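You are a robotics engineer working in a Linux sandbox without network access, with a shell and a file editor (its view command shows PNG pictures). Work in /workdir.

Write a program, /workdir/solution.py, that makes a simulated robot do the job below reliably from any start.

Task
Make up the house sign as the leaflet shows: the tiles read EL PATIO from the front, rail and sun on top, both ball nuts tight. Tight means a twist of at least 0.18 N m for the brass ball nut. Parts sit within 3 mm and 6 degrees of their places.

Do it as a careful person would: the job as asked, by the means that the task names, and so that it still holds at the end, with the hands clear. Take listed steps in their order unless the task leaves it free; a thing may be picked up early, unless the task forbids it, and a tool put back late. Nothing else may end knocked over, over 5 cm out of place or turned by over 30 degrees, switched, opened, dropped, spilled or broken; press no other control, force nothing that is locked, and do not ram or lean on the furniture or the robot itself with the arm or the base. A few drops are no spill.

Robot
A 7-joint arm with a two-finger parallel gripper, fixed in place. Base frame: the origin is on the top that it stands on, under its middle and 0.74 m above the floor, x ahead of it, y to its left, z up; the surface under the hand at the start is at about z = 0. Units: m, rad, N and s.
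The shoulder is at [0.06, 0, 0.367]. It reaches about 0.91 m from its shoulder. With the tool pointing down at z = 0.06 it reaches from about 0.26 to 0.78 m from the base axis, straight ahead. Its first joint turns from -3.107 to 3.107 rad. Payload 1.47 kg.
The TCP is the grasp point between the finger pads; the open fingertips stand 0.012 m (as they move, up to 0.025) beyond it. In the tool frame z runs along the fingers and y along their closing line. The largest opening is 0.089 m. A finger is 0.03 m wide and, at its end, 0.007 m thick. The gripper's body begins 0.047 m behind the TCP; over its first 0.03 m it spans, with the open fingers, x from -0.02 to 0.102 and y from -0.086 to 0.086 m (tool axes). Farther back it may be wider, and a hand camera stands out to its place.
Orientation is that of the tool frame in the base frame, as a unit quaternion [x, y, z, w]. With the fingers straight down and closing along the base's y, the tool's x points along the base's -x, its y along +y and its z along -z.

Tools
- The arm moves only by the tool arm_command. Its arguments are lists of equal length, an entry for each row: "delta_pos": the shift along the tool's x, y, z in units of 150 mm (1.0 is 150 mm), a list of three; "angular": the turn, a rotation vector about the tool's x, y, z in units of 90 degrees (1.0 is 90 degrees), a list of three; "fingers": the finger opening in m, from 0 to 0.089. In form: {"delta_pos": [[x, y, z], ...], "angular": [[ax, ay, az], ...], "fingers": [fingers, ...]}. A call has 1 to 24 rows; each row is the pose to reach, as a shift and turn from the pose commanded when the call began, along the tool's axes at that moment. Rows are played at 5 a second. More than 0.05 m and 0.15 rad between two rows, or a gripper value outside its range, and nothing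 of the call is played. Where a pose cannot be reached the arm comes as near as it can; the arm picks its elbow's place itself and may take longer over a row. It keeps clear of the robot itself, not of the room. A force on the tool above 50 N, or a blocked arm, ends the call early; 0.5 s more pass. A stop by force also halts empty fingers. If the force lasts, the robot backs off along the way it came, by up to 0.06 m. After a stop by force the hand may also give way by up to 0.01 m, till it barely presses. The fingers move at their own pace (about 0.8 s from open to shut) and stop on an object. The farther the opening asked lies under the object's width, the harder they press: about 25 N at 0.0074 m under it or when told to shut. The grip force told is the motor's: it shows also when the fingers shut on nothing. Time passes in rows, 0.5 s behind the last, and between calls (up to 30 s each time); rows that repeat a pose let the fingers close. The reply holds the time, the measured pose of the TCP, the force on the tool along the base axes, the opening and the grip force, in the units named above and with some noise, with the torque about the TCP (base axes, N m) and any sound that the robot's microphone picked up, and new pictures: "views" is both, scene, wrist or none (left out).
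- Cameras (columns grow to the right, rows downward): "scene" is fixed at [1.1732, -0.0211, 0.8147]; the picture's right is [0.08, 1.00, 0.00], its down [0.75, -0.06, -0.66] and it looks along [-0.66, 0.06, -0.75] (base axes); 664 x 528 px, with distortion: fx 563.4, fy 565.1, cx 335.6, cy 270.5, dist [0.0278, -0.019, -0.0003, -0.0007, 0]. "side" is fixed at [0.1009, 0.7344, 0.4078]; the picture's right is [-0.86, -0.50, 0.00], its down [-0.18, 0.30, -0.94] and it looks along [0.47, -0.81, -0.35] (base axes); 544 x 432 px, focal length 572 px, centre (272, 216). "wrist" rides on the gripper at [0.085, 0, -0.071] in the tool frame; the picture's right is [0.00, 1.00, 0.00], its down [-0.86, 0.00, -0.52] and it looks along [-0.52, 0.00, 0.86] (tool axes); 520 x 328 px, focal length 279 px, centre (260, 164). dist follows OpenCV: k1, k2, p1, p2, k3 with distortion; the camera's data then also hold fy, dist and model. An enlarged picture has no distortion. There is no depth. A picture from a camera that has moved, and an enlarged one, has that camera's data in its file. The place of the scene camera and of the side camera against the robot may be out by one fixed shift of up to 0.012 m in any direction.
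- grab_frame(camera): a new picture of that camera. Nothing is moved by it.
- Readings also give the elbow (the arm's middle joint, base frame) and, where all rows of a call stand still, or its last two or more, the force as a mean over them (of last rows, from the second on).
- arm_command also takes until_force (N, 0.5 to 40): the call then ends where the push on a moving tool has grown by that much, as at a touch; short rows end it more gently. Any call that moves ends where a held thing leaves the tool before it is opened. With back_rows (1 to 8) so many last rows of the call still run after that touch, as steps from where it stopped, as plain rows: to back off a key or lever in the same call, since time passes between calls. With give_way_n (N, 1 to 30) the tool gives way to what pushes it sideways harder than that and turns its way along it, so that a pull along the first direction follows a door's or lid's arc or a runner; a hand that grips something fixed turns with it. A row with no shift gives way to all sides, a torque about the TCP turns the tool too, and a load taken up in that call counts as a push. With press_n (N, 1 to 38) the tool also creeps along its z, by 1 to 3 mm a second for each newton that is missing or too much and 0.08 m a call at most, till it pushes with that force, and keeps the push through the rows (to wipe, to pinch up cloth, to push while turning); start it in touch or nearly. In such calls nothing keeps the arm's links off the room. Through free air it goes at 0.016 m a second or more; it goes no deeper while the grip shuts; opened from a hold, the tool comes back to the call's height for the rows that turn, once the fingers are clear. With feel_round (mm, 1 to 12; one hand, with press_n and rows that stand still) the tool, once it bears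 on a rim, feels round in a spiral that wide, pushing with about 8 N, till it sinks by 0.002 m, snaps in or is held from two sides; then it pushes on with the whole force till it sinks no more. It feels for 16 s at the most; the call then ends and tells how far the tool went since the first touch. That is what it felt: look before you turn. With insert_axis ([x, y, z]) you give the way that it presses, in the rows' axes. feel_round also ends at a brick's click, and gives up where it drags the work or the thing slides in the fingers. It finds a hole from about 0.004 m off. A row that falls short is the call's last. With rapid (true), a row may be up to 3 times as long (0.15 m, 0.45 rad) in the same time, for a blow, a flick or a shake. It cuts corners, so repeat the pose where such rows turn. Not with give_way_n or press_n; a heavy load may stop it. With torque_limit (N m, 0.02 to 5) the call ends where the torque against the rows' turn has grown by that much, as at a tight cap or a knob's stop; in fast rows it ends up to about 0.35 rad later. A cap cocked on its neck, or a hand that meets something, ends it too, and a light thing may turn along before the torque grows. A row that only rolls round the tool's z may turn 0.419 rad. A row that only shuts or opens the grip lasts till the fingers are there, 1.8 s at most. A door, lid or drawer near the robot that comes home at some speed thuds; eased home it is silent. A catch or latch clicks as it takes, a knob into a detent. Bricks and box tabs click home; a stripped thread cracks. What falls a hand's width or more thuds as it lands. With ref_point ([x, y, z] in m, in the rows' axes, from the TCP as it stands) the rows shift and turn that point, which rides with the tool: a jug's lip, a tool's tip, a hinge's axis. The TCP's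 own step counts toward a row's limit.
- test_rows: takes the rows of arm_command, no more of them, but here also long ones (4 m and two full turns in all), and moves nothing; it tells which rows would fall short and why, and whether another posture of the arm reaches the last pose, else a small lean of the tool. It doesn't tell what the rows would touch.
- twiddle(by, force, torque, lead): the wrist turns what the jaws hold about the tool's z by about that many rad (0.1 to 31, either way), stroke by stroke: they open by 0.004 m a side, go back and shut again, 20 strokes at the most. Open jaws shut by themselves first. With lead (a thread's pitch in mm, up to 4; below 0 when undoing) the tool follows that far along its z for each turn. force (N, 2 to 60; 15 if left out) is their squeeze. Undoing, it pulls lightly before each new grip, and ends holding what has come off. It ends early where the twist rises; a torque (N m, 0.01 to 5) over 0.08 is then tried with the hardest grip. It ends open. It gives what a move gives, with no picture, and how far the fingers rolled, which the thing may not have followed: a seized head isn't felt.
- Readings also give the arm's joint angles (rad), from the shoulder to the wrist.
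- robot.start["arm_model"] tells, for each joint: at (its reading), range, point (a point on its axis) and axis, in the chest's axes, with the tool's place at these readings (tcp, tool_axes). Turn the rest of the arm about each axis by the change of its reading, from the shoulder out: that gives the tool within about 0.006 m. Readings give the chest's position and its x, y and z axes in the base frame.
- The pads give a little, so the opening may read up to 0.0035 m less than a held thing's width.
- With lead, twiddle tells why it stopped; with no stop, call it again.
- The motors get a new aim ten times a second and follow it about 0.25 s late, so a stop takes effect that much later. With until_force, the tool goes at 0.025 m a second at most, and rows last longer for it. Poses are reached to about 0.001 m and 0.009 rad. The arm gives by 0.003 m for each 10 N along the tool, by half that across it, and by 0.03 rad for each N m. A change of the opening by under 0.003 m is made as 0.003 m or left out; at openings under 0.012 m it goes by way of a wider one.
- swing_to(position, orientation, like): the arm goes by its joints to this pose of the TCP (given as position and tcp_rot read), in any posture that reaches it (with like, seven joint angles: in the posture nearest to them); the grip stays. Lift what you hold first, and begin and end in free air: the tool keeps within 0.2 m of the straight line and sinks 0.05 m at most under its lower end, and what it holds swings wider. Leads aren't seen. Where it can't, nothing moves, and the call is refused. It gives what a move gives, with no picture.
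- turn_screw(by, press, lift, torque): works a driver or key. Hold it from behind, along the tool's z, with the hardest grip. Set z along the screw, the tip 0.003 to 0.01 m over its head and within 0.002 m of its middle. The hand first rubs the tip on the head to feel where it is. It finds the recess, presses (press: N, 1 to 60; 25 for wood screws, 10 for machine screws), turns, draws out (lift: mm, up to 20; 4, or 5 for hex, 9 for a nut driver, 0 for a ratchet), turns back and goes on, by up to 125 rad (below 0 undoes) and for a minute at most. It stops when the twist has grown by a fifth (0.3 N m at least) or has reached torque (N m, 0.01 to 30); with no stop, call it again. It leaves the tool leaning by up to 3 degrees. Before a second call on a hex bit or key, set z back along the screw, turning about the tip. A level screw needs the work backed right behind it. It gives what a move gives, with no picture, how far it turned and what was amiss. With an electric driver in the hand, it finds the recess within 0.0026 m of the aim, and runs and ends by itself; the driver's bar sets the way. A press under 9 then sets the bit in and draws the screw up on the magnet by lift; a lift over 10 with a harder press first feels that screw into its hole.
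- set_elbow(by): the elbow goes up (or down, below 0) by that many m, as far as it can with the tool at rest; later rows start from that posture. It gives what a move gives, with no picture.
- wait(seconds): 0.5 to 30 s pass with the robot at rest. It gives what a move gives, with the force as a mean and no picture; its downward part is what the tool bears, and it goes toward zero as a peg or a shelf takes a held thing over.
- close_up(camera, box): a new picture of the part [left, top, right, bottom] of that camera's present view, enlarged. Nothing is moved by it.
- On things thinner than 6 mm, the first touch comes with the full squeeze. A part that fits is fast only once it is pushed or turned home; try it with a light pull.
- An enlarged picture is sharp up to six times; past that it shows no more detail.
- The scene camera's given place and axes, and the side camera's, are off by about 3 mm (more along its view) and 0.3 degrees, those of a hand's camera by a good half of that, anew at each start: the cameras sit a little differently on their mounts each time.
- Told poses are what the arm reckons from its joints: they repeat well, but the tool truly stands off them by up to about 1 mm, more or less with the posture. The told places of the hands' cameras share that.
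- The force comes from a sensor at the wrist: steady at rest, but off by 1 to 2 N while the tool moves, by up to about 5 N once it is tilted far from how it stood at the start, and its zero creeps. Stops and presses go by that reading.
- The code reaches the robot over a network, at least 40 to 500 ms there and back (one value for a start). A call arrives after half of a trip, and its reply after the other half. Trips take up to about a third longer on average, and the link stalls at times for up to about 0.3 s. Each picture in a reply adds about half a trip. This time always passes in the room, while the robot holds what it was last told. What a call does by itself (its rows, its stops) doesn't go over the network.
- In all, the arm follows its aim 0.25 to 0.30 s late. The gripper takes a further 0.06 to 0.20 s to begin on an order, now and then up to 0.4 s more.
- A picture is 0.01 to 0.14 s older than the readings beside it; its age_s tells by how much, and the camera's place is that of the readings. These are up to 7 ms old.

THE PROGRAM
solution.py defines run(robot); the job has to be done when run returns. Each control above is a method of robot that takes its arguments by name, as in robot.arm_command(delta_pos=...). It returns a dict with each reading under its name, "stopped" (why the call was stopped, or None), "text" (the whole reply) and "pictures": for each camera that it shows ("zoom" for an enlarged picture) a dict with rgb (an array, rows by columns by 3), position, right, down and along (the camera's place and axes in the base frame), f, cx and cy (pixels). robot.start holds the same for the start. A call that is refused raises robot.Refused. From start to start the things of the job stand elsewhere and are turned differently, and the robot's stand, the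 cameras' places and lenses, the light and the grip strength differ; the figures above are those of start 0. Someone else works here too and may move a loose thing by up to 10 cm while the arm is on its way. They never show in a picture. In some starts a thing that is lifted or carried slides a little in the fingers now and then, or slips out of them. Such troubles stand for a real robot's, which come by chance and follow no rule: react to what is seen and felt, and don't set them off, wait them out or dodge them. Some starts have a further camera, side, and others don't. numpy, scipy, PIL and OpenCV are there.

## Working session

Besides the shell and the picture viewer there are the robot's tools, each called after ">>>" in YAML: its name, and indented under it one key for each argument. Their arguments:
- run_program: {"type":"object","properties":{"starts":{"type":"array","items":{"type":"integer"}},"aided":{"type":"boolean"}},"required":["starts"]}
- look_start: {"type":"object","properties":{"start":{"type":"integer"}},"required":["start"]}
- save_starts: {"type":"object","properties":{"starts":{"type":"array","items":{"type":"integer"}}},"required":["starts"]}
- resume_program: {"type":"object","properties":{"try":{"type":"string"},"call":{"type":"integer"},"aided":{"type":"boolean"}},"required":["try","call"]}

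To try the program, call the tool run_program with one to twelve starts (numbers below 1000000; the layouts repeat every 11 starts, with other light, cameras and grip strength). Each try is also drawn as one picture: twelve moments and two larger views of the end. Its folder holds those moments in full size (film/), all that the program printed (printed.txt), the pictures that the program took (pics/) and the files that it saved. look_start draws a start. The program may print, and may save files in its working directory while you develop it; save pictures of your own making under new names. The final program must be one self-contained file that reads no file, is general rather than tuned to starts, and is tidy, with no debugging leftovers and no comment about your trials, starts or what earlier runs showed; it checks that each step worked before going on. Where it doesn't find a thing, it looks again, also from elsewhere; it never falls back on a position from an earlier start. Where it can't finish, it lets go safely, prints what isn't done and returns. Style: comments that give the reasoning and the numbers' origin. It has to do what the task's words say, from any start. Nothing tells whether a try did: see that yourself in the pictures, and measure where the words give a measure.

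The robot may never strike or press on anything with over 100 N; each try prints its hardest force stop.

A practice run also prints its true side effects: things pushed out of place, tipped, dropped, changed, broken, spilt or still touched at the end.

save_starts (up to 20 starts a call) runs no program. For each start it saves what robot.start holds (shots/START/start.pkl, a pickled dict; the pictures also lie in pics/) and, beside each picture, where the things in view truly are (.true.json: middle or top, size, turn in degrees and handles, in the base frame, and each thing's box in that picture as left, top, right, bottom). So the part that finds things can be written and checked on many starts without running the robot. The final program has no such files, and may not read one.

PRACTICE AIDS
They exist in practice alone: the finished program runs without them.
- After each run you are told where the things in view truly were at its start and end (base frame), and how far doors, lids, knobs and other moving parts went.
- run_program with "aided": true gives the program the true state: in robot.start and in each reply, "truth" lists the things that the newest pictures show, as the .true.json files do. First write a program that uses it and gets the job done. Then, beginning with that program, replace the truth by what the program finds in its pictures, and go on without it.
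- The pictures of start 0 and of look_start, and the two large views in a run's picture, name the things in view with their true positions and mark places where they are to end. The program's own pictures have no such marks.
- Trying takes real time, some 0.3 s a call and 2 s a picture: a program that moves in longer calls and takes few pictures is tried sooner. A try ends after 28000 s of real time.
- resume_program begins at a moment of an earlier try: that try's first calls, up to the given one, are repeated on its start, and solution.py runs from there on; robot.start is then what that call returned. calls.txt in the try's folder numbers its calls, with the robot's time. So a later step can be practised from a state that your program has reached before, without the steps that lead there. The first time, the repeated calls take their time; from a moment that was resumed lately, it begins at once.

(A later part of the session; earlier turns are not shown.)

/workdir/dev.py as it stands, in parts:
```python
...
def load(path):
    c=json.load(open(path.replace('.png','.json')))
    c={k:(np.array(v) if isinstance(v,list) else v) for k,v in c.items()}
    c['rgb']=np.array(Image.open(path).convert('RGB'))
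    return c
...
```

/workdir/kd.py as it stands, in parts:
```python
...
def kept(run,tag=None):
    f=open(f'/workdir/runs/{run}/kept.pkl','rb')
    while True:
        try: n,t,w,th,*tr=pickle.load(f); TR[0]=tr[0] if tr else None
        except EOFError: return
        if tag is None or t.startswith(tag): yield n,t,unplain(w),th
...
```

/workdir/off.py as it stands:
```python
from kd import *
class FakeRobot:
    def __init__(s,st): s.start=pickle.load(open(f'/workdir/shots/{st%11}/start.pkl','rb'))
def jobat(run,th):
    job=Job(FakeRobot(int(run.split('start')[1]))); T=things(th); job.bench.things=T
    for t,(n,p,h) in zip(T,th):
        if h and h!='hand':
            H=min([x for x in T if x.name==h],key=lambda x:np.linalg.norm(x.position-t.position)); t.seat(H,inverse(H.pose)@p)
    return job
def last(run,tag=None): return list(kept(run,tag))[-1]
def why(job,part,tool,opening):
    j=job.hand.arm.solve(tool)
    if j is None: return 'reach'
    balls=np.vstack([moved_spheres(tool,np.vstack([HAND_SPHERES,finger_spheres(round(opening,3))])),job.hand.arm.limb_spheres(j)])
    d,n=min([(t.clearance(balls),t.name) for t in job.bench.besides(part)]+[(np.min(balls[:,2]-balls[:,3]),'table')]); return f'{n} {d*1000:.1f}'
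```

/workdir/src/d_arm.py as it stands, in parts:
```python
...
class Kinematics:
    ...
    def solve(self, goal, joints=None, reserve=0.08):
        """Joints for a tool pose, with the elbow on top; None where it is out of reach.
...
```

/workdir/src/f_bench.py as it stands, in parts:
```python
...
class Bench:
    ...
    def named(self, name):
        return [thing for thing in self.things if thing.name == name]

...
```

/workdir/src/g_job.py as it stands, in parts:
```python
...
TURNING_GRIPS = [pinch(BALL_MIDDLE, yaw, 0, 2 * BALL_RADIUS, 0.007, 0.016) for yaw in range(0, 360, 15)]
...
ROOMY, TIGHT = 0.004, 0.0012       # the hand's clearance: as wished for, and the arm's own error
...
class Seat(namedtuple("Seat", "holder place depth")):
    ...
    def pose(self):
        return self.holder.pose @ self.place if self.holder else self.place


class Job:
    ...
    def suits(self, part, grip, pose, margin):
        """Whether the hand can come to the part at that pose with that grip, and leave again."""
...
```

>>> run_program:
  starts: [61,62,63,64,65,66,67,68,69,70,71]

```text
start 61: the program ran to its end; ended at 1073 s after 478 calls; force stops 0; side effects: none; picture: runs/024_start61/film.png
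truly, at the start (base frame, m): lemon tile middle [0.72, -0.393, 0.05], turned 162.0 degrees; letter e tile middle [0.303, 0.247, 0.05], turned 112.0 degrees; letter l tile middle [0.773, -0.315, 0.05], turned 162.0 degrees; flower tile middle [0.229, 0.19, 0.05], turned 112.0 degrees; letter p tile middle [0.34, 0.154, 0.05], turned 112.0 degrees; letter a tile middle [0.725, -0.3, 0.05], turned 162.0 degrees; letter t tile middle [0.247, 0.144, 0.05], turned 112.0 degrees; letter i tile middle [0.673, -0.377, 0.05], turned 162.0 degrees; letter o tile middle [0.678, -0.284, 0.05], turned 162.0 degrees; lemon tile middle [0.321, 0.2, 0.05], turned 112.0 degrees; top rail middle [0.564, -0.026, 0.016], turned -32.0 degrees; sun crest middle [0.229, -0.069, 0.044], turned 163.0 degrees; brass ball nut middle [0.596, -0.422, 0.022], turned 57.0 degrees; brass ball nut middle [0.204, 0.082, 0.022], turned 130.0 degrees; house sign leaflet middle [0.368, -0.391, 0.133], turned 135.0 degrees
truly, at the end (base frame, m): lemon tile middle [0.358, -0.004, 0.06], turned 135.0 degrees; letter e tile middle [0.576, -0.222, 0.06], turned 135.0 degrees; letter l tile middle [0.549, -0.195, 0.06], turned 135.0 degrees; flower tile middle [0.522, -0.168, 0.06], turned 135.0 degrees; letter p tile middle [0.495, -0.141, 0.06], turned 135.0 degrees; letter a tile middle [0.468, -0.113, 0.06], turned 135.0 degrees; letter t tile middle [0.441, -0.086, 0.06], turned 135.0 degrees; letter i tile middle [0.413, -0.059, 0.06], turned 135.0 degrees; letter o tile middle [0.386, -0.032, 0.06], turned 135.0 degrees; lemon tile middle [0.603, -0.25, 0.06], turned 135.0 degrees; top rail middle [0.48, -0.127, 0.105], turned -45.0 degrees; sun crest middle [0.481, -0.127, 0.139], turned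 135.0 degrees; brass ball nut middle [0.625, -0.271, 0.128], turned 175.0 degrees; brass ball nut middle [0.337, 0.017, 0.128], turned 10.0 degrees; crest stand middle [0.229, -0.069, 0.013], turned 163.0 degrees; tile stand middle [0.28, 0.184, 0.013], turned 112.0 degrees
The sign is made up.
real 866 cpu 24 calls 478

start 62: the program ran to its end; ended at 1065 s after 479 calls; force stops 0; side effects: none; picture: runs/024_start62/film.png
truly, at the start (base frame, m): lemon tile middle [0.712, -0.342, 0.05], turned 142.0 degrees; letter e tile middle [0.286, 0.298, 0.05], turned 113.0 degrees; letter l tile middle [0.787, -0.286, 0.05], turned 142.0 degrees; flower tile middle [0.213, 0.24, 0.05], turned 113.0 degrees; letter p tile middle [0.325, 0.205, 0.05], turned 113.0 degrees; letter a tile middle [0.747, -0.255, 0.05], turned 142.0 degrees; letter t tile middle [0.232, 0.194, 0.05], turned 113.0 degrees; letter i tile middle [0.673, -0.311, 0.05], turned 142.0 degrees; letter o tile middle [0.708, -0.225, 0.05], turned 142.0 degrees; lemon tile middle [0.306, 0.252, 0.05], turned 113.0 degrees; top rail middle [0.582, 0.031, 0.016], turned -57.0 degrees; sun crest middle [0.295, -0.086, 0.044], turned 116.0 degrees; brass ball nut middle [0.557, -0.316, 0.022], turned 111.0 degrees; brass ball nut middle [0.229, 0.003, 0.022], turned 155.0 degrees; house sign leaflet middle [0.254, -0.306, 0.133], turned 124.0 degrees; crest stand middle [0.295, -0.086, 0.013], turned 116.0 degrees
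truly, at the end (base frame, m): lemon tile middle [0.359, 0.066, 0.06], turned 135.0 degrees; letter e tile middle [0.576, -0.151, 0.06], turned 135.0 degrees; letter l tile middle [0.549, -0.124, 0.06], turned 135.0 degrees; flower tile middle [0.522, -0.097, 0.06], turned 135.0 degrees; letter p tile middle [0.494, -0.069, 0.06], turned 135.0 degrees; letter a tile middle [0.467, -0.043, 0.06], turned 135.0 degrees; letter t tile middle [0.44, -0.016, 0.06], turned 135.0 degrees; letter i tile middle [0.413, 0.011, 0.06], turned 135.0 degrees; letter o tile middle [0.386, 0.039, 0.06], turned 135.0 degrees; lemon tile middle [0.603, -0.178, 0.06], turned 135.0 degrees; top rail middle [0.481, -0.056, 0.105], turned -45.0 degrees; sun crest middle [0.481, -0.056, 0.139], turned 135.0 degrees; brass ball nut middle [0.625, -0.201, 0.129], turned -128.0 degrees; brass ball nut middle [0.337, 0.088, 0.128], turned -85.0 degrees; crest stand middle [0.295, -0.086, 0.013], turned 116.0 degrees; tile stand middle [0.264, 0.234, 0.013], turned 113.0 degrees
The sign is made up.
real 861 cpu 24 calls 479

start 63: the program ran to its end; ended at 905 s after 423 calls; force stops 0; side effects: none; picture: runs/024_start63/film.png
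truly, at the start (base frame, m): lemon tile middle [0.653, -0.391, 0.05], turned 150.0 degrees; letter e tile middle [0.27, 0.22, 0.05], turned 128.0 degrees; letter l tile middle [0.72, -0.325, 0.05], turned 150.0 degrees; flower tile middle [0.215, 0.145, 0.05], turned 128.0 degrees; letter p tile middle [0.332, 0.141, 0.05], turned 128.0 degrees; letter a tile middle [0.677, -0.3, 0.05], turned 150.0 degrees; letter t tile middle [0.246, 0.105, 0.05], turned 128.0 degrees; letter i tile middle [0.61, -0.366, 0.05], turned 150.0 degrees; letter o tile middle [0.633, -0.275, 0.05], turned 150.0 degrees; lemon tile middle [0.301, 0.181, 0.05], turned 128.0 degrees; top rail middle [0.572, -0.082, 0.016], turned 134.0 degrees; sun crest middle [0.231, -0.102, 0.044], turned 153.0 degrees; brass ball nut middle [0.485, -0.516, 0.022], turned 136.0 degrees; brass ball nut middle [0.191, 0.052, 0.022], turned 155.0 degrees; crest stand middle [0.231, -0.102, 0.013], turned 153.0 degrees; tile stand middle [0.266, 0.153, 0.013], turned 128.0 degrees
truly, at the end (base frame, m): lemon tile middle [0.323, -0.041, 0.06], turned 135.0 degrees; letter e tile middle [0.54, -0.258, 0.06], turned 135.0 degrees; letter l tile middle [0.513, -0.231, 0.06], turned 135.0 degrees; flower tile middle [0.486, -0.203, 0.06], turned 135.0 degrees; letter p tile middle [0.459, -0.176, 0.06], turned 135.0 degrees; letter a tile middle [0.432, -0.149, 0.06], turned 135.0 degrees; letter t tile middle [0.405, -0.122, 0.06], turned 135.0 degrees; letter i tile middle [0.378, -0.095, 0.06], turned 135.0 degrees; letter o tile middle [0.35, -0.068, 0.06], turned 135.0 degrees; lemon tile middle [0.567, -0.285, 0.06], turned 135.0 degrees; top rail middle [0.445, -0.163, 0.105], turned 135.0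 degrees; sun crest middle [0.231, -0.102, 0.044], turned 153.0 degrees; brass ball nut middle [0.59, -0.307, 0.129], turned -102.0 degrees; brass ball nut middle [0.301, -0.018, 0.135], turned 50.0 degrees; crest stand middle [0.231, -0.102, 0.013], turned 153.0 degrees; tile stand middle [0.265, 0.152, 0.013], turned 128.0 degrees
Stopped: there is no room to turn a nut. Not done: nut, sun.
real 756 cpu 28 calls 423

start 64: the program ran to its end; ended at 1096 s after 518 calls; force stops 0; side effects: none; picture: runs/024_start64/film.png
truly, at the start (base frame, m): lemon tile middle [0.723, -0.334, 0.05], turned 131.0 degrees; letter e tile middle [0.294, 0.237, 0.05], turned 128.0 degrees; letter l tile middle [0.807, -0.293, 0.05], turned 131.0 degrees; flower tile middle [0.239, 0.162, 0.05], turned 128.0 degrees; letter p tile middle [0.356, 0.158, 0.05], turned 128.0 degrees; letter a tile middle [0.774, -0.256, 0.05], turned 131.0 degrees; letter t tile middle [0.27, 0.122, 0.05], turned 128.0 degrees; letter i tile middle [0.69, -0.296, 0.05], turned 131.0 degrees; letter o tile middle [0.741, -0.218, 0.05], turned 131.0 degrees; lemon tile middle [0.325, 0.197, 0.05], turned 128.0 degrees; top rail middle [0.574, 0.062, 0.016], turned 141.0 degrees; sun crest middle [0.343, -0.047, 0.044], turned 129.0 degrees; brass ball nut middle [0.567, -0.285, 0.022], turned 68.0 degrees; brass ball nut middle [0.241, 0.069, 0.022], turned 122.0 degrees; crest stand middle [0.343, -0.047, 0.013], turned 129.0 degrees; tile stand middle [0.29, 0.17, 0.013], turned 128.0 degrees
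truly, at the end (base frame, m): lemon tile middle [0.394, 0.031, 0.06], turned 135.0 degrees; letter e tile middle [0.611, -0.187, 0.06], turned 135.0 degrees; letter l tile middle [0.584, -0.159, 0.06], turned 135.0 degrees; flower tile middle [0.557, -0.132, 0.06], turned 135.0 degrees; letter p tile middle [0.53, -0.105, 0.06], turned 135.0 degrees; letter a tile middle [0.503, -0.078, 0.06], turned 135.0 degrees; letter t tile middle [0.476, -0.051, 0.06], turned 135.0 degrees; letter i tile middle [0.449, -0.024, 0.06], turned 135.0 degrees; letter o tile middle [0.421, 0.003, 0.06], turned 135.0 degrees; lemon tile middle [0.638, -0.214, 0.06], turned 135.0 degrees; top rail middle [0.517, -0.092, 0.105], turned 135.0 degrees; sun crest middle [0.517, -0.092, 0.139], turned 135.0 degrees; brass ball nut middle [0.66, -0.236, 0.129], turned -170.0 degrees; brass ball nut middle [0.372, 0.052, 0.129], turned -116.0 degrees; crest stand middle [0.343, -0.047, 0.013], turned 129.0 degrees; tile stand middle [0.291, 0.171, 0.013], turned 128.0 degrees
The sign is made up.
real 892 cpu 23 calls 518

start 65: the program ran to its end; ended at 1141 s after 524 calls; force stops 0; side effects: none; picture: runs/024_start65/film.png
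truly, at the start (base frame, m): lemon tile middle [0.751, -0.325, 0.05], turned 151.0 degrees; letter e tile middle [0.246, 0.235, 0.05], turned 158.0 degrees; letter l tile middle [0.816, -0.259, 0.05], turned 151.0 degrees; flower tile middle [0.235, 0.143, 0.05], turned 158.0 degrees; letter p tile middle [0.339, 0.198, 0.05], turned 158.0 degrees; letter a tile middle [0.773, -0.235, 0.05], turned 151.0 degrees; letter t tile middle [0.282, 0.124, 0.05], turned 158.0 degrees; letter i tile middle [0.707, -0.301, 0.05], turned 151.0 degrees; letter o tile middle [0.729, -0.21, 0.05], turned 151.0 degrees; lemon tile middle [0.292, 0.217, 0.05], turned 158.0 degrees; top rail middle [0.68, -0.043, 0.016], turned -46.0 degrees; sun crest middle [0.254, -0.085, 0.044], turned 135.0 degrees; brass ball nut middle [0.538, -0.341, 0.022], turned 118.0 degrees; brass ball nut middle [0.333, -0.024, 0.022], turned 153.0 degrees; house sign leaflet middle [0.349, -0.357, 0.133], turned 137.0 degrees; crest stand middle [0.254, -0.085, 0.013], turned 135.0 degrees
truly, at the end (base frame, m): lemon tile middle [0.394, 0.031, 0.06], turned 135.0 degrees; letter e tile middle [0.611, -0.187, 0.06], turned 135.0 degrees; letter l tile middle [0.584, -0.16, 0.06], turned 135.0 degrees; flower tile middle [0.557, -0.132, 0.06], turned 135.0 degrees; letter p tile middle [0.53, -0.105, 0.06], turned 135.0 degrees; letter a tile middle [0.502, -0.078, 0.06], turned 135.0 degrees; letter t tile middle [0.476, -0.051, 0.06], turned 135.0 degrees; letter i tile middle [0.448, -0.024, 0.06], turned 135.0 degrees; letter o tile middle [0.421, 0.003, 0.06], turned 135.0 degrees; lemon tile middle [0.639, -0.214, 0.06], turned 135.0 degrees; top rail middle [0.517, -0.091, 0.105],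 turned -45.0 degrees; sun crest middle [0.517, -0.091, 0.139], turned 135.0 degrees; brass ball nut middle [0.66, -0.236, 0.128], turned -123.0 degrees; brass ball nut middle [0.372, 0.052, 0.128], turned -89.0 degrees; crest stand middle [0.254, -0.085, 0.013], turned 135.0 degrees; tile stand middle [0.275, 0.175, 0.013], turned 158.0 degrees
The sign is made up.
real 870 cpu 22 calls 524

start 66: the program ran to its end; ended at 1092 s after 490 calls; force stops 0; side effects: none; picture: runs/024_start66/film.png
truly, at the start (base frame, m): lemon tile middle [0.787, -0.217, 0.05], turned 150.0 degrees; letter e tile middle [0.303, 0.238, 0.05], turned 147.0 degrees; letter l tile middle [0.854, -0.151, 0.05], turned 150.0 degrees; flower tile middle [0.276, 0.149, 0.05], turned 147.0 degrees; letter p tile middle [0.388, 0.185, 0.05], turned 147.0 degrees; letter a tile middle [0.811, -0.126, 0.05], turned 150.0 degrees; letter t tile middle [0.318, 0.122, 0.05], turned 147.0 degrees; letter i tile middle [0.744, -0.192, 0.05], turned 150.0 degrees; letter o tile middle [0.767, -0.101, 0.05], turned 150.0 degrees; lemon tile middle [0.345, 0.211, 0.05], turned 147.0 degrees; top rail middle [0.509, 0.161, 0.016], turned 134.0 degrees; sun crest middle [0.368, -0.041, 0.044], turned 107.0 degrees; brass ball nut middle [0.575, -0.337, 0.022], turned 173.0 degrees; brass ball nut middle [0.221, 0.114, 0.022], turned 166.0 degrees; house sign leaflet middle [0.276, -0.248, 0.133], turned 134.0 degrees; crest stand middle [0.368, -0.041, 0.013], turned 107.0 degrees
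truly, at the end (base frame, m): lemon tile middle [0.394, 0.101, 0.06], turned 135.0 degrees; letter e tile middle [0.611, -0.116, 0.06], turned 135.0 degrees; letter l tile middle [0.584, -0.089, 0.06], turned 135.0 degrees; flower tile middle [0.557, -0.061, 0.06], turned 135.0 degrees; letter p tile middle [0.53, -0.034, 0.06], turned 135.0 degrees; letter a tile middle [0.503, -0.007, 0.06], turned 135.0 degrees; letter t tile middle [0.476, 0.02, 0.06], turned 135.0 degrees; letter i tile middle [0.449, 0.047, 0.06], turned 135.0 degrees; letter o tile middle [0.421, 0.074, 0.06], turned 135.0 degrees; lemon tile middle [0.639, -0.143, 0.06], turned 135.0 degrees; top rail middle [0.516, -0.021, 0.105], turned 135.0 degrees; sun crest middle [0.517, -0.021, 0.139], turned 135.0 degrees; brass ball nut middle [0.66, -0.165, 0.128], turned -67.0 degrees; brass ball nut middle [0.372, 0.123, 0.128], turned -90.0 degrees; crest stand middle [0.368, -0.04, 0.013], turned 107.0 degrees; tile stand middle [0.321, 0.174, 0.013], turned 148.0 degrees
The nut is tried again: the fingers missed it.
The sign is made up.
real 847 cpu 28 calls 490

start 67: the program ran to its end; ended at 1214 s after 470 calls; force stops 0; side effects: none; picture: runs/024_start67/film.png
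truly, at the start (base frame, m): lemon tile middle [0.675, -0.263, 0.05], turned 132.0 degrees; letter e tile middle [0.215, 0.362, 0.05], turned 167.0 degrees; letter l tile middle [0.759, -0.221, 0.05], turned 132.0 degrees; flower tile middle [0.219, 0.268, 0.05], turned 167.0 degrees; letter p tile middle [0.312, 0.339, 0.05], turned 167.0 degrees; letter a tile middle [0.725, -0.184, 0.05], turned 132.0 degrees; letter t tile middle [0.267, 0.257, 0.05], turned 167.0 degrees; letter i tile middle [0.641, -0.226, 0.05], turned 132.0 degrees; letter o tile middle [0.691, -0.147, 0.05], turned 132.0 degrees; lemon tile middle [0.264, 0.35, 0.05], turned 167.0 degrees; top rail middle [0.611, 0.118, 0.016], turned 139.0 degrees; sun crest middle [0.372, -0.031, 0.044], turned 121.0 degrees; brass ball nut middle [0.595, -0.258, 0.022], turned 147.0 degrees; brass ball nut middle [0.184, 0.087, 0.022], turned 130.0 degrees; tile stand middle [0.253, 0.306, 0.013], turned 167.0 degrees
truly, at the end (base frame, m): lemon tile middle [0.358, 0.136, 0.06], turned 135.0 degrees; letter e tile middle [0.576, -0.081, 0.06], turned 135.0 degrees; letter l tile middle [0.548, -0.054, 0.06], turned 135.0 degrees; flower tile middle [0.521, -0.027, 0.06], turned 135.0 degrees; letter p tile middle [0.494, 0.001, 0.06], turned 135.0 degrees; letter a tile middle [0.467, 0.028, 0.06], turned 135.0 degrees; letter t tile middle [0.44, 0.055, 0.06], turned 135.0 degrees; letter i tile middle [0.412, 0.082, 0.06], turned 135.0 degrees; letter o tile middle [0.385, 0.109, 0.06], turned 135.0 degrees; lemon tile middle [0.603, -0.108, 0.06], turned 135.0 degrees; top rail middle [0.48, 0.014, 0.105], turned 135.0 degrees; sun crest middle [0.48, 0.014, 0.139], turned 135.0 degrees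; brass ball nut middle [0.625, -0.13, 0.128], turned -93.0 degrees; brass ball nut middle [0.337, 0.158, 0.128], turned -110.0 degrees; crest stand middle [0.372, -0.031, 0.013], turned 121.0 degrees; tile stand middle [0.253, 0.306, 0.013], turned 167.0 degrees
The sign is made up.
real 873 cpu 23 calls 470

start 68: the program ran to its end; ended at 1501 s after 530 calls; force stops 0; side effects: none; picture: runs/024_start68/film.png
truly, at the start (base frame, m): lemon tile middle [0.749, -0.301, 0.05], turned 152.0 degrees; letter e tile middle [0.301, 0.284, 0.05], turned 126.0 degrees; letter l tile middle [0.814, -0.234, 0.05], turned 152.0 degrees; flower tile middle [0.243, 0.211, 0.05], turned 126.0 degrees; letter p tile middle [0.36, 0.204, 0.05], turned 126.0 degrees; letter a tile middle [0.77, -0.21, 0.05], turned 152.0 degrees; letter t tile middle [0.273, 0.171, 0.05], turned 126.0 degrees; letter i tile middle [0.705, -0.277, 0.05], turned 152.0 degrees; letter o tile middle [0.726, -0.186, 0.05], turned 152.0 degrees; lemon tile middle [0.331, 0.244, 0.05], turned 126.0 degrees; top rail middle [0.63, 0.066, 0.016], turned 140.0 degrees; sun crest middle [0.416, -0.038, 0.044], turned 152.0 degrees; brass ball nut middle [0.564, -0.379, 0.022], turned 172.0 degrees; brass ball nut middle [0.381, 0.081, 0.022], turned 138.0 degrees; tile stand middle [0.294, 0.218, 0.013], turned 126.0 degrees
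truly, at the end (base frame, m): lemon tile middle [0.43, 0.066, 0.06], turned 135.0 degrees; letter e tile middle [0.647, -0.151, 0.06], turned 135.0 degrees; letter l tile middle [0.619, -0.124, 0.06], turned 135.0 degrees; flower tile middle [0.592, -0.097, 0.06], turned 135.0 degrees; letter p tile middle [0.565, -0.07, 0.06], turned 135.0 degrees; letter a tile middle [0.538, -0.042, 0.06], turned 135.0 degrees; letter t tile middle [0.511, -0.016, 0.06], turned 135.0 degrees; letter i tile middle [0.483, 0.012, 0.06], turned 135.0 degrees; letter o tile middle [0.457, 0.039, 0.06], turned 135.0 degrees; lemon tile middle [0.674, -0.178, 0.06], turned 135.0 degrees; top rail middle [0.552, -0.056, 0.105], turned 135.0 degrees; sun crest middle [0.552, -0.056, 0.139], turned 135.0 degrees; brass ball nut middle [0.696, -0.201, 0.128], turned -74.0 degrees; brass ball nut middle [0.407, 0.088, 0.128], turned -105.0 degrees; crest stand middle [0.416, -0.038, 0.013], turned 152.0 degrees; tile stand middle [0.748, -0.25, 0.013], turned 152.0 degrees
The nut is tried again: the fingers missed it.
The sign is made up.
real 1079 cpu 40 calls 530

start 69: the program ran to its end; ended at 1298 s after 515 calls; force stops 0; side effects: none; picture: runs/024_start69/film.png
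truly, at the start (base frame, m): lemon tile middle [0.7, -0.258, 0.05], turned 143.0 degrees; letter e tile middle [0.244, 0.295, 0.05], turned 142.0 degrees; letter l tile middle [0.774, -0.201, 0.05], turned 143.0 degrees; flower tile middle [0.209, 0.209, 0.05], turned 142.0 degrees; letter p tile middle [0.323, 0.234, 0.05], turned 142.0 degrees; letter a tile middle [0.734, -0.171, 0.05], turned 143.0 degrees; letter t tile middle [0.248, 0.178, 0.05], turned 142.0 degrees; letter i tile middle [0.66, -0.228, 0.05], turned 143.0 degrees; letter o tile middle [0.694, -0.141, 0.05], turned 143.0 degrees; lemon tile middle [0.284, 0.265, 0.05], turned 142.0 degrees; top rail middle [0.562, 0.136, 0.016], turned 130.0 degrees; sun crest middle [0.374, -0.002, 0.044], turned 108.0 degrees; brass ball nut middle [0.618, -0.279, 0.022], turned 40.0 degrees; brass ball nut middle [0.195, 0.009, 0.022], turned 109.0 degrees; house sign leaflet middle [0.342, -0.24, 0.133], turned 132.0 degrees; crest stand middle [0.374, -0.002, 0.013], turned 108.0 degrees
truly, at the end (base frame, m): lemon tile middle [0.394, 0.101, 0.06], turned 135.0 degrees; letter e tile middle [0.611, -0.116, 0.06], turned 135.0 degrees; letter l tile middle [0.584, -0.089, 0.06], turned 135.0 degrees; flower tile middle [0.557, -0.061, 0.06], turned 135.0 degrees; letter p tile middle [0.53, -0.034, 0.06], turned 135.0 degrees; letter a tile middle [0.502, -0.007, 0.06], turned 135.0 degrees; letter t tile middle [0.476, 0.02, 0.06], turned 135.0 degrees; letter i tile middle [0.448, 0.047, 0.06], turned 135.0 degrees; letter o tile middle [0.421, 0.074, 0.06], turned 135.0 degrees; lemon tile middle [0.639, -0.143, 0.06], turned 135.0 degrees; top rail middle [0.517, -0.021, 0.105], turned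 135.0 degrees; sun crest middle [0.517, -0.021, 0.139], turned 135.0 degrees; brass ball nut middle [0.66, -0.165, 0.128], turned 161.0 degrees; brass ball nut middle [0.372, 0.123, 0.128], turned -72.0 degrees; crest stand middle [0.374, -0.002, 0.013], turned 108.0 degrees; tile stand middle [0.708, -0.206, 0.013], turned 143.0 degrees
The sign is made up.
real 951 cpu 34 calls 515

start 70: the program ran to its end; ended at 1333 s after 622 calls; force stops 0; side effects: none; picture: runs/024_start70/film.png
truly, at the start (base frame, m): lemon tile middle [0.695, -0.327, 0.05], turned 100.0 degrees; letter e tile middle [0.269, 0.235, 0.05], turned 126.0 degrees; letter l tile middle [0.788, -0.337, 0.05], turned 100.0 degrees; flower tile middle [0.211, 0.162, 0.05], turned 126.0 degrees; letter p tile middle [0.328, 0.154, 0.05], turned 126.0 degrees; letter a tile middle [0.779, -0.288, 0.05], turned 100.0 degrees; letter t tile middle [0.24, 0.121, 0.05], turned 126.0 degrees; letter i tile middle [0.686, -0.278, 0.05], turned 100.0 degrees; letter o tile middle [0.771, -0.238, 0.05], turned 100.0 degrees; lemon tile middle [0.298, 0.195, 0.05], turned 126.0 degrees; top rail middle [0.556, 0.047, 0.016], turned 133.0 degrees; sun crest middle [0.37, -0.063, 0.044], turned 128.0 degrees; brass ball nut middle [0.549, -0.314, 0.022], turned 47.0 degrees; brass ball nut middle [0.148, 0.058, 0.022], turned 141.0 degrees; tile stand middle [0.262, 0.168, 0.013], turned 126.0 degrees; crest stand middle [0.37, -0.063, 0.013], turned 128.0 degrees
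truly, at the end (base frame, m): lemon tile middle [0.359, 0.066, 0.06], turned 135.0 degrees; letter e tile middle [0.576, -0.152, 0.06], turned 135.0 degrees; letter l tile middle [0.549, -0.125, 0.06], turned 135.0 degrees; flower tile middle [0.522, -0.098, 0.06], turned 135.0 degrees; letter p tile middle [0.494, -0.07, 0.06], turned 135.0 degrees; letter a tile middle [0.467, -0.043, 0.06], turned 135.0 degrees; letter t tile middle [0.44, -0.016, 0.06], turned 135.0 degrees; letter i tile middle [0.413, 0.011, 0.06], turned 135.0 degrees; letter o tile middle [0.386, 0.038, 0.06], turned 135.0 degrees; lemon tile middle [0.603, -0.179, 0.06], turned 135.0 degrees; top rail middle [0.481, -0.056, 0.105], turned 135.0 degrees; sun crest middle [0.481, -0.056, 0.139], turned 135.0 degrees; brass ball nut middle [0.625, -0.201, 0.128], turned -8.0 degrees; brass ball nut middle [0.337, 0.088, 0.128], turned -100.0 degrees; crest stand middle [0.369, -0.063, 0.013], turned 128.0 degrees; tile stand middle [0.262, 0.168, 0.013], turned 126.0 degrees
The nut is tried again: it slipped.
The sign is made up.
real 1028 cpu 92 calls 622

start 71: the program ran to its end; ended at 1256 s after 503 calls; force stops 0; side effects: none; picture: runs/024_start71/film.png
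truly, at the start (base frame, m): lemon tile middle [0.719, -0.29, 0.05], turned 102.0 degrees; letter e tile middle [0.306, 0.172, 0.05], turned 148.0 degrees; letter l tile middle [0.812, -0.295, 0.05], turned 102.0 degrees; flower tile middle [0.28, 0.082, 0.05], turned 148.0 degrees; letter p tile middle [0.391, 0.119, 0.05], turned 148.0 degrees; letter a tile middle [0.802, -0.246, 0.05], turned 102.0 degrees; letter t tile middle [0.323, 0.056, 0.05], turned 148.0 degrees; letter i tile middle [0.708, -0.241, 0.05], turned 102.0 degrees; letter o tile middle [0.791, -0.198, 0.05], turned 102.0 degrees; lemon tile middle [0.349, 0.146, 0.05], turned 148.0 degrees; top rail middle [0.555, 0.056, 0.016], turned -49.0 degrees; sun crest middle [0.397, -0.088, 0.044], turned 143.0 degrees; brass ball nut middle [0.628, -0.358, 0.022], turned 133.0 degrees; brass ball nut middle [0.253, -0.082, 0.022], turned 132.0 degrees; tile stand middle [0.325, 0.107, 0.013], turned 148.0 degrees; crest stand middle [0.397, -0.088, 0.013], turned 143.0 degrees
truly, at the end (base frame, m): lemon tile middle [0.394, 0.03, 0.06], turned 135.0 degrees; letter e tile middle [0.611, -0.187, 0.06], turned 135.0 degrees; letter l tile middle [0.584, -0.159, 0.06], turned 135.0 degrees; flower tile middle [0.557, -0.133, 0.06], turned 135.0 degrees; letter p tile middle [0.53, -0.105, 0.06], turned 135.0 degrees; letter a tile middle [0.503, -0.078, 0.06], turned 135.0 degrees; letter t tile middle [0.476, -0.051, 0.06], turned 135.0 degrees; letter i tile middle [0.449, -0.024, 0.06], turned 135.0 degrees; letter o tile middle [0.421, 0.003, 0.06], turned 135.0 degrees; lemon tile middle [0.638, -0.214, 0.06], turned 135.0 degrees; top rail middle [0.516, -0.092, 0.105], turned -45.0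 degrees; sun crest middle [0.516, -0.092, 0.139], turned 135.0 degrees; brass ball nut middle [0.66, -0.236, 0.128], turned -107.0 degrees; brass ball nut middle [0.372, 0.052, 0.128], turned -110.0 degrees; crest stand middle [0.397, -0.088, 0.013], turned 143.0 degrees; tile stand middle [0.325, 0.107, 0.013], turned 148.0 degrees
The sign is made up.
real 942 cpu 51 calls 503
```

```bash
cd /workdir && cat lg.sh kd.py; grep -h '^torque' runs/024_*/log.txt | python3 -c "
import sys,re,numpy as np,collections
d=collections.defaultdict(list)
for l in sys.stdin:
    n=l.split('[')[0].split()[-1]; v=np.array(l.split('[')[1].split(']')[0].split(),float); d[n].append(np.linalg.norm(v[:2]))
for k,v in d.items(): print(k,len(v),np.round(np.sort(v)[-6:],3))
"; tail -40 runs/024_start63/log.txt | cut -c1-260
```

```text
#!/bin/bash
# lg.sh run [from-regex] : compact log
awk "/${2:-.}/{f=1} f" /workdir/runs/$1/log.txt | sed "s/joints allow a turn about the tool's z of: \[[-0-9., ]*\]\( | \)\?//; s/mean force: \[[-0-9., ]*\]\( | \)\?//; s/: the force on the tool changed by as much.*/ TOUCH/" | grep -v '^ *TEXT *$' | grep -v 'TEXT stopped in row [0-9]* TOUCH' | grep -v '^keep' | cut -c1-${3:-260}
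from dev import *
V=src('a_head','b_shapes','c_vision','c_search','d_arm','e_reading','f_bench','g_job'); V['log']=lambda *a:None; V['keep']=lambda *a:None
globals().update(V)
def unplain(x):
    if isinstance(x,dict) and x.get('view'):
        v=View(dict(rgb=cv2.imdecode(x['jpg'],1),f=x['f'],cx=x['middle'][0]+.5,cy=x['middle'][1]+.5),x['told'],inverse(x['told'])@x['pose'],x['tool'],x['opening']); v.opening=x['opening']; return v
    if isinstance(x,list): return [unplain(y) for y in x]
    return x
SHAPES=dict(plinth=PLINTH,sun=SUN,**{k:v.shape for k,v in KINDS.items()})
TR=[None]
def kept(run,tag=None):
    f=open(f'/workdir/runs/{run}/kept.pkl','rb')
    while True:
        try: n,t,w,th,*tr=pickle.load(f); TR[0]=tr[0] if tr else None
        except EOFError: return
        if tag is None or t.startswith(tag): yield n,t,unplain(w),th
def things(th): return [Thing(n,SHAPES.get(n,TILE),p) for n,p,h in th]
def draw(items,out='pics/m1.png',scale=1.0,cols=3,gamma=0.7):
    "items: (view, solids, blockers[, text])"
    def d(k,im):
        v,S,B=items[k][:3]
        if S:
            a,b,t,n=outline(v,S,B); X=np.vstack(S); px=v.project(X[a]*(1-t)+X[b]*t)[0]
            for p in (px+0.5)*scale-0.5: cv2.circle(im,(int(p[0]*8),int(p[1]*8)),5,(255,0,255),-1,cv2.LINE_AA,3)
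        if len(items[k])>3: cv2.putText(im,items[k][3],(5,14),0,0.5,(255,255,0),1)
    show([i[0].rgb for i in items],out,scale,gamma,cols,0,d)
tile 113 [0.082 0.09  0.1   0.103 0.122 0.124]
rail 11 [0.036 0.041 0.051 0.071 0.078 0.082]
nut 25 [0.081 0.085 0.086 0.102 0.104 0.117]
sun 10 [0.058 0.058 0.061 0.063 0.064 0.092]
     TEXT joints allow a turn about the tool's z of: [2.443, -2.793]
  [408] arm_c t877.8 n2  [0.1919, 0.052, 0.0319] F [0.4, -0.6, 0.4] M [0.12, 0.05, -0.02] o 0.0272 q [0.304, 0.237, 0.054, 3.028, 0.087, 0.222, 0.009] 
     TEXT mean force: [0.23, -0.13, 0.84] | joints allow a turn about the tool's z of: [2.443, -2.793]
keep 63 shut nut
  [411] arm_c t881.3 n5  [0.1992, 0.0536, 0.0504] F [0.6, -0.2, -0.5] M [0.06, 0.07, -0.01] o 0.0272 q [0.309, 0.122, 0.042, 3.032, 0.073, 0.335, 0.016] 
     TEXT joints allow a turn about the tool's z of: [2.618, -2.967]
torque nut [ 0.02  0.06 -0.02]
  [413] arm_c t884.3 n5  [0.2283, 0.0614, 0.1354] F [-0.3, -0.5, -0.9] M [0.08, -0.04, -0.01] o 0.0272 q [0.298, -0.29, 0.035, 2.958, 0.044, 0.82, 0.031] 
     TEXT joints allow a turn about the tool's z of: [3.142, -4.014]
travel 0.0 0.0 0.02 [ 0.3006 -0.0194  0.2558] [-0.3629 -0.6622  0.0019  2.8327  0.3617  1.1248  1.0268]
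  [414] swing t886.5 n0  [0.3004, -0.0197, 0.2556] F [0.4, 0.1, -0.9] M [0.03, 0.05, 0.05] o 0.0272 q [-0.365, -0.663, -0.002, 2.833, 0.363, 1.126, 1.026] 
keep 64 held nut
  [417] arm_c t892.5 n9 {'until_force': 4} [0.3001, -0.02, 0.166] F [0.3, -0.3, -0.5] M [0.05, 0.03, 0.04] o 0.0272 q [-0.298, -0.387, -0.007, 2.946, 0.485, 0.752, 0.885] 
     TEXT joints allow a turn about the tool's z of: [2.618, -5.061]
attempt [0. 0. 0.]
  [418] arm_c t897.8 n24 {'until_force': 4} [0.3011, -0.0192, 0.1452] F [0.2, -0.3, 0.9] M [0.05, 0.02, 0.04] o 0.0272 q [-0.265, -0.291, -0.016, 2.951, 0.548, 0.658, 0.826] stopped in row 23: the force on the tool changed by as much as was asked; the commande
     TEXT joints allow a turn about the tool's z of: [2.443, -5.061] | stopped in row 23: the force on the tool changed by as much as was asked; the commanded pose now lies on the row's line, as far along as the tool got
feel nut [-0.1509  0.3333 -0.6011] [-0.1  0.   1.4]
  [419] arm_c t899.4 n2  [0.3011, -0.0192, 0.1452] F [0.1, -0.4, 0.4] M [0.06, -0.01, 0.04] o 0.042 q [-0.265, -0.291, -0.016, 2.951, 0.548, 0.658, 0.826] 
     TEXT mean force: [0.1, -0.32, 0.51] | joints allow a turn about the tool's z of: [2.443, -5.061]
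  [420] arm_c t901.0 n4  [0.3001, -0.0568, 0.2483] F [0.0, -0.3, 1.1] M [0.01, -0.02, 0.02] o 0.042 q [-0.422, -0.579, -0.063, 2.798, 0.304, 1.103, 0.939] 
     TEXT joints allow a turn about the tool's z of: [3.142, -5.236]
  [421] arm_c t902.8 n2  [0.3001, -0.0566, 0.248] F [-0.2, -0.3, 0.7] M [0.04, -0.05, 0.02] o 0.0888 q [-0.422, -0.576, -0.063, 2.796, 0.302, 1.103, 0.939] 
     TEXT mean force: [-0.17, -0.24, 0.61] | joints allow a turn about the tool's z of: [3.142, -5.236]
keep 65 placed nut
measure nut 0.6476 [2.2917 0.1488]
Traceback (most recent call last):
  File "solution.py", line 1585, in run
    job.make_sign()
    ~~~~~~~~~~~~~^^
  File "solution.py", line 1576, in make_sign
    self.set_nuts(frame)
    ~~~~~~~~~~~~~^^^^^^^
  File "solution.py", line 1552, in set_nuts
    self.tighten(nut)
    ~~~~~~~~~~~~^^^^^
  File "solution.py", line 1508, in tighten
    raise Trouble("there is no room to turn a nut")
<run_path>.Trouble: there is no room to turn a nut
```

```bash
cd /workdir && cat dev.py t_p4.py; ls shots | head -80 | tr '\n' ' '; ls runs | tr '\n' ' '
```

```text
import json, pickle, numpy as np, cv2
from PIL import Image
from scipy.spatial.transform import Rotation as Rot
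np.set_printoptions(precision=4, suppress=True, linewidth=170)
def load(path):
    c=json.load(open(path.replace('.png','.json')))
    c={k:(np.array(v) if isinstance(v,list) else v) for k,v in c.items()}
    c['rgb']=np.array(Image.open(path).convert('RGB'))
    return c
def ray(c,u,v):
    x=(u-c['cx'])/c['f']; y=(v-c['cy'])/c.get('fy',c['f'])
    if 'dist' in c:
        x,y=cv2.undistortPoints(np.array([[[x,y]]],float),np.eye(3),np.array(c['dist'],float))[0,0]
    d=c['along']+x*c['right']+y*c['down']; return d/np.linalg.norm(d)
def onz(c,u,v,z):
    d=ray(c,u,v); return c['position']+d*(z-c['position'][2])/d[2]
def tri(obs):
    A=np.zeros((3,3));b=np.zeros(3)
    for c,u,v in obs:
        d=ray(c,u,v);M=np.eye(3)-np.outer(d,d);A+=M;b+=M@c['position']
    return np.linalg.solve(A,b)
def show(paths,out,scale=1.5,gamma=0.5,cols=2,grid=50,draw=None):
    ims=[]
    for k,p in enumerate(paths):
        im=np.array(Image.open(p).convert('RGB')) if isinstance(p,str) else p
        im=(255*(im/255.)**gamma).astype(np.uint8)
        im=cv2.resize(im,None,fx=scale,fy=scale,interpolation=cv2.INTER_CUBIC)
        if grid:
            for x in range(0,int(im.shape[1]/scale),grid):
                cv2.line(im,(int(x*scale),0),(int(x*scale),8),(255,0,0),1); cv2.putText(im,str(x),(int(x*scale)+2,18),0,0.4,(255,0,0),1)
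            for y in range(grid,int(im.shape[0]/scale),grid):
                cv2.line(im,(0,int(y*scale)),(8,int(y*scale)),(255,0,0),1); cv2.putText(im,str(y),(10,int(y*scale)+4),0,0.4,(255,0,0),1)
        if draw: draw(k,im)
        ims.append(im)
    h=max(i.shape[0] for i in ims);w=max(i.shape[1] for i in ims);rows=(len(ims)+cols-1)//cols
    M=np.zeros((h*rows,w*cols,3),np.uint8)
    for k,i in enumerate(ims): M[k//cols*h:k//cols*h+i.shape[0],k%cols*w:k%cols*w+i.shape[1]]=i
    Image.fromarray(M).save(out)
def overlay(V,views,solids_fn,out,scale=1.2,cols=3,gamma=0.6,blockers=()):
    def draw(k,im):
        v=views[k]; S=solids_fn(v)
        a,b,t,n=V['outline'](v,S,blockers); X=np.vstack(S); px=v.project(X[a]*(1-t)+X[b]*t)[0]
        for p in (px+0.5)*scale-0.5: cv2.circle(im,(int(p[0]*8),int(p[1]*8)),6,(255,0,255),-1,cv2.LINE_AA,3)
    show([v.rgb for v in views],out,scale,gamma,cols,0,draw)
def src(*names):
    V={}
    for n in names: exec(compile(open(f'/workdir/src/{n}.py').read(),n,'exec'),V)
    return V
from off import *
import time,sys
def desc(p):
    if p is None: return 'NONE'
    g=p[0]; z=g.pose[:3,2]; return f"{'E' if g.width>0.03 else ''}{np.arcsin(np.hypot(*z[:2]))/DEG*np.sign(z@(g.pose[:3,0]*[1,1,0])):.0f}/{(g.pose@shift(z=finger_tip(g.width)-0.012))[2,3]*1000:.0f}"
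for run in sys.argv[1:]:
    K=[k for k in kept(run,'face')]; job=jobat(run,K[-1][3]); b=job.bench; tiles=b.named('tile')
    st=b.named('tile stand'); far=max(st,key=lambda s:s.position[0]); near=min(st,key=lambda s:s.position[0])
    for S,N in ((far,['L','A','O','lemon','I']),(near,['P','lemon','E','T','flower'])):
        for s,n in zip(SLOTS,N): min(tiles,key=lambda t:gap(t.pose,S.pose@s)[0]).name=n+' tile'
    out=[]; t0=time.time()
    b.first_solids=solids_of(b.things[1:])
    def bring(part,seats):
        p=job.plan(part,seats) or job.make_room(part,seats)
        out.append(part.name.replace(' tile','')+('>park' if p[1].holder.name=='tile stand' else '')+' '+desc(p)); part.seat(p[1].holder,p[1].place)
    job.bring=bring; job.tighten=lambda nut:None; b.survey=b.calibrate=lambda:None; b.read_tiles=lambda w:None; job.read_sign=lambda f:None
    try: job.make_sign()
    except Trouble as e: out.append(str(e))
    print(run[4:],round(time.time()-t0),', '.join(out),flush=True)
0 1 10 2 3 4 5 6 7 8 9 002_start0 003_start3 004_start0 005_start0 006_start0 007_start0 007_start1 007_start2 007_start3 007_start4 007_start5 008_start0 009_start0 009_start9 010_start11 010_start12 010_start13 010_start14 010_start15 010_start16 010_start17 010_start18 010_start19 010_start20 010_start21 011_start22 011_start23 011_start24 011_start25 011_start26 011_start27 011_start28 011_start29 011_start30 011_start31 011_start32 011_start37 012_start0 013_start33 013_start34 013_start35 013_start36 013_start38 013_start39 013_start40 013_start41 013_start42 013_start43 013_start48 013_start49 014_start33 014_start34 014_start38 014_start43 015_start10 015_start33 015_start34 015_start38 015_start39 015_start49 016_start0 016_start1 016_start2 016_start3 016_start4 016_start5 017_start10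 017_start11 017_start6 017_start7 017_start8 017_start9 018_start50 018_start51 018_start52 018_start53 018_start54 018_start55 018_start56 018_start57 018_start58 018_start59 018_start60 019_start52 020_start3 020_start4 020_start52 021_start1 021_start10 021_start19 021_start6 021_start9 022_start10 022_start2 022_start9 023_start10 023_start2 024_start61 024_start62 024_start63 024_start64 024_start65 024_start66 024_start67 024_start68 024_start69 024_start70 024_start71 
```

>>> save_starts:
  starts: [63]

```text
shots/63: start.pkl, pics/000_scene.true.json, pics/000_wrist.true.json, pics/000_side.true.json
```

```bash
cd /workdir && cat off.py; cat > t_turn.py <<'E'
from off import *
import sys
for run in sys.argv[1:]:
    K=[k for k in kept(run,'placed nut')]
    job=jobat(run,K[-1][3]); b=job.bench; arm=job.hand.arm
    frame,=b.named('frame')
    nuts=[n for n in b.named('nut')]
    out=[]
    for nut in nuts:
        res=[]
        for g in TURNING_GRIPS[::2]:
            j=arm.solve(nut.pose@g.pose,reserve=0.0)
            res.append('-' if j is None else f"{arm.highest[3]+0.04-j[3]:.2f}{'*' if job.suits(nut,g,nut.pose,TIGHT) else ''}")
        print(run,nut.position,' '.join(res))
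print(arm.lowest,arm.highest)
E
python3 t_turn.py 024_start63 024_start61 024_start62 024_start67 024_start70
```

```text
from kd import *
class FakeRobot:
    def __init__(s,st): s.start=pickle.load(open(f'/workdir/shots/{st%11}/start.pkl','rb'))
def jobat(run,th):
    job=Job(FakeRobot(int(run.split('start')[1]))); T=things(th); job.bench.things=T
    for t,(n,p,h) in zip(T,th):
        if h and h!='hand':
            H=min([x for x in T if x.name==h],key=lambda x:np.linalg.norm(x.position-t.position)); t.seat(H,inverse(H.pose)@p)
    return job
def last(run,tag=None): return list(kept(run,tag))[-1]
def why(job,part,tool,opening):
    j=job.hand.arm.solve(tool)
    if j is None: return 'reach'
    balls=np.vstack([moved_spheres(tool,np.vstack([HAND_SPHERES,finger_spheres(round(opening,3))])),job.hand.arm.limb_spheres(j)])
    d,n=min([(t.clearance(balls),t.name) for t in job.bench.besides(part)]+[(np.min(balls[:,2]-balls[:,3]),'table')]); return f'{n} {d*1000:.1f}'
024_start63 [ 0.3006 -0.0189  0.114 ] 0.12 0.12 0.12 0.12 0.12 0.12 0.12 0.12 0.12 0.12 0.12 0.12
024_start63 [ 0.5891 -0.3074  0.107 ] 1.56* 1.56* 1.56* 1.56* 1.56* 1.56* 1.56* 1.56* 1.56* 1.56* 1.56* 1.56*
024_start61 [0.3369 0.0162 0.107 ] 0.23* 0.23* 0.23 0.23* 0.23* 0.23* 0.23* 0.23* 0.23* 0.23* 0.23* 0.23*
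024_start61 [ 0.6249 -0.2728  0.107 ] 1.65* 1.65 1.65* 1.65* 1.65* 1.65* 1.65* 1.65* 1.65* 1.65* 1.65* 1.65*
024_start62 [0.3369 0.0875 0.107 ] 0.28* 0.28* - 0.28* 0.28* 0.28* 0.28* 0.28* 0.28* 0.28* 0.28* 0.28*
024_start62 [ 0.6255 -0.2009  0.107 ] 1.50* - 1.50* 1.50* 1.50* 1.50* 1.50* 1.50* 1.50* 1.50* 1.50* 1.50*
024_start67 [0.3361 0.1585 0.107 ] 0.37* 0.37* 0.37* 0.37* 0.37* 0.37* 0.37* 0.37* 0.37* 0.37* 0.37* 0.37*
024_start67 [ 0.6245 -0.13    0.107 ] 1.39* - 1.39* 1.39* 1.39* 1.39* 1.39* 1.39* 1.39* 1.39* 1.39* 1.39*
024_start70 [0.3373 0.0876 0.107 ] 0.28* 0.28* - 0.28* 0.28* 0.28* 0.28* 0.28* 0.28* 0.28* 0.28* 0.28*
024_start70 [ 0.6256 -0.2011  0.107 ] 1.50* - 1.50* 1.50* 1.50* 1.50* 1.50* 1.50* 1.50* 1.50* 1.50* 1.50*
[-3.0143 -1.9846 -3.0143  0.57   -3.0143 -1.6181 -3.0143] [3.0143 2.0195 3.0143 3.1191 3.0143 3.0667 3.0143]
```

```bash
cd /workdir && cat runs/0*/log.txt | grep -o ' q \[[^]]*\].*' | python3 -c "
import sys,numpy as np
Q=np.array([l.split('[')[1].split(']')[0].split(',') for l in sys.stdin],float)
print(len(Q)); print(Q.min(0)); print(Q.max(0)); print(np.sort(Q[:,3])[-40:])
"; grep -h -i 'short\|joint limit\|end of' runs/0{18,19,2}*/log.txt | sed 's/.*|//' | cut -c1-200 | sed 's/[0-9.]\+/N/g' | sort | uniq -c | sort -rn | head; python3 -c "
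import pickle
s=pickle.load(open('shots/63/start.pkl','rb')); print(s['arm_model']['range'])"
```

```text
21530
[-1.99  -1.522 -2.08   0.291 -2.522 -1.386 -2.941]
[1.817 1.436 2.286 3.164 2.45  2.337 3.07 ]
[3.04  3.04  3.042 3.044 3.049 3.049 3.049 3.049 3.133 3.133 3.133 3.133
 3.135 3.135 3.135 3.136 3.143 3.143 3.143 3.145 3.145 3.145 3.145 3.147
 3.147 3.147 3.156 3.156 3.157 3.157 3.157 3.157 3.164 3.164 3.164 3.164
 3.164 3.164 3.164 3.164]
      6    RES would fall short: row N, N, N, N, N (row N: the arm would meet the robot's body; short by N m and N rad; no clear posture reaches the last pose from here)
      2  joints allow a turn about the tool's z of: [N, -N]
      2    RES would fall short: row N, N, N, N, N, N, N, N, N, N, N (row N: the arm would meet the robot's body; short by N m and N rad; no clear posture reaches the last pose from here)
      1    RES would fall short: row N, N, N, N, N, N, N, N, N, N, N, N, N, N, N, N, N, N, N (row N: the arm would meet the robot's body; short by N m and N rad; no clear posture reaches t
      1    RES would fall short: row N, N, N, N, N, N, N, N, N, N, N, N, N, N (row N: the arm would meet the robot's body; short by N m and N rad; no clear posture reaches the last pose f
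      1    RES would fall short: row N, N, N, N, N, N, N, N, N (row N: the arm would meet the robot's body; short by N m and N rad; no clear posture reaches the last pose from here)
      1    RES would fall short: row N, N, N, N, N, N, N (row N: the arm would meet the robot's body; short by N m and N rad; no clear posture reaches the last pose from here)
      1    RES would fall short: row N, N, N, N (row N: the arm would meet the robot's body; short by N m and N rad; no clear posture reaches the last pose from here)
      1    RES would fall short: row N, N, N (row N: the arm would meet the robot's body; short by N m and N rad; no clear posture reaches the last pose from here; it does with the tool turned by [N
      1    RES would fall short: row N, N, N (row N: the arm would meet the robot's body; short by N m and N rad; no clear posture reaches the last pose from here; it does with the tool turned by [-
[[-3.05433, 3.05433], [-2.02458, 2.05949], [-3.05433, 3.05433], [-0.05236, 3.15905], [-3.05433, 3.05433], [-1.65806, 3.10669], [-3.05433, 3.05433]]
```

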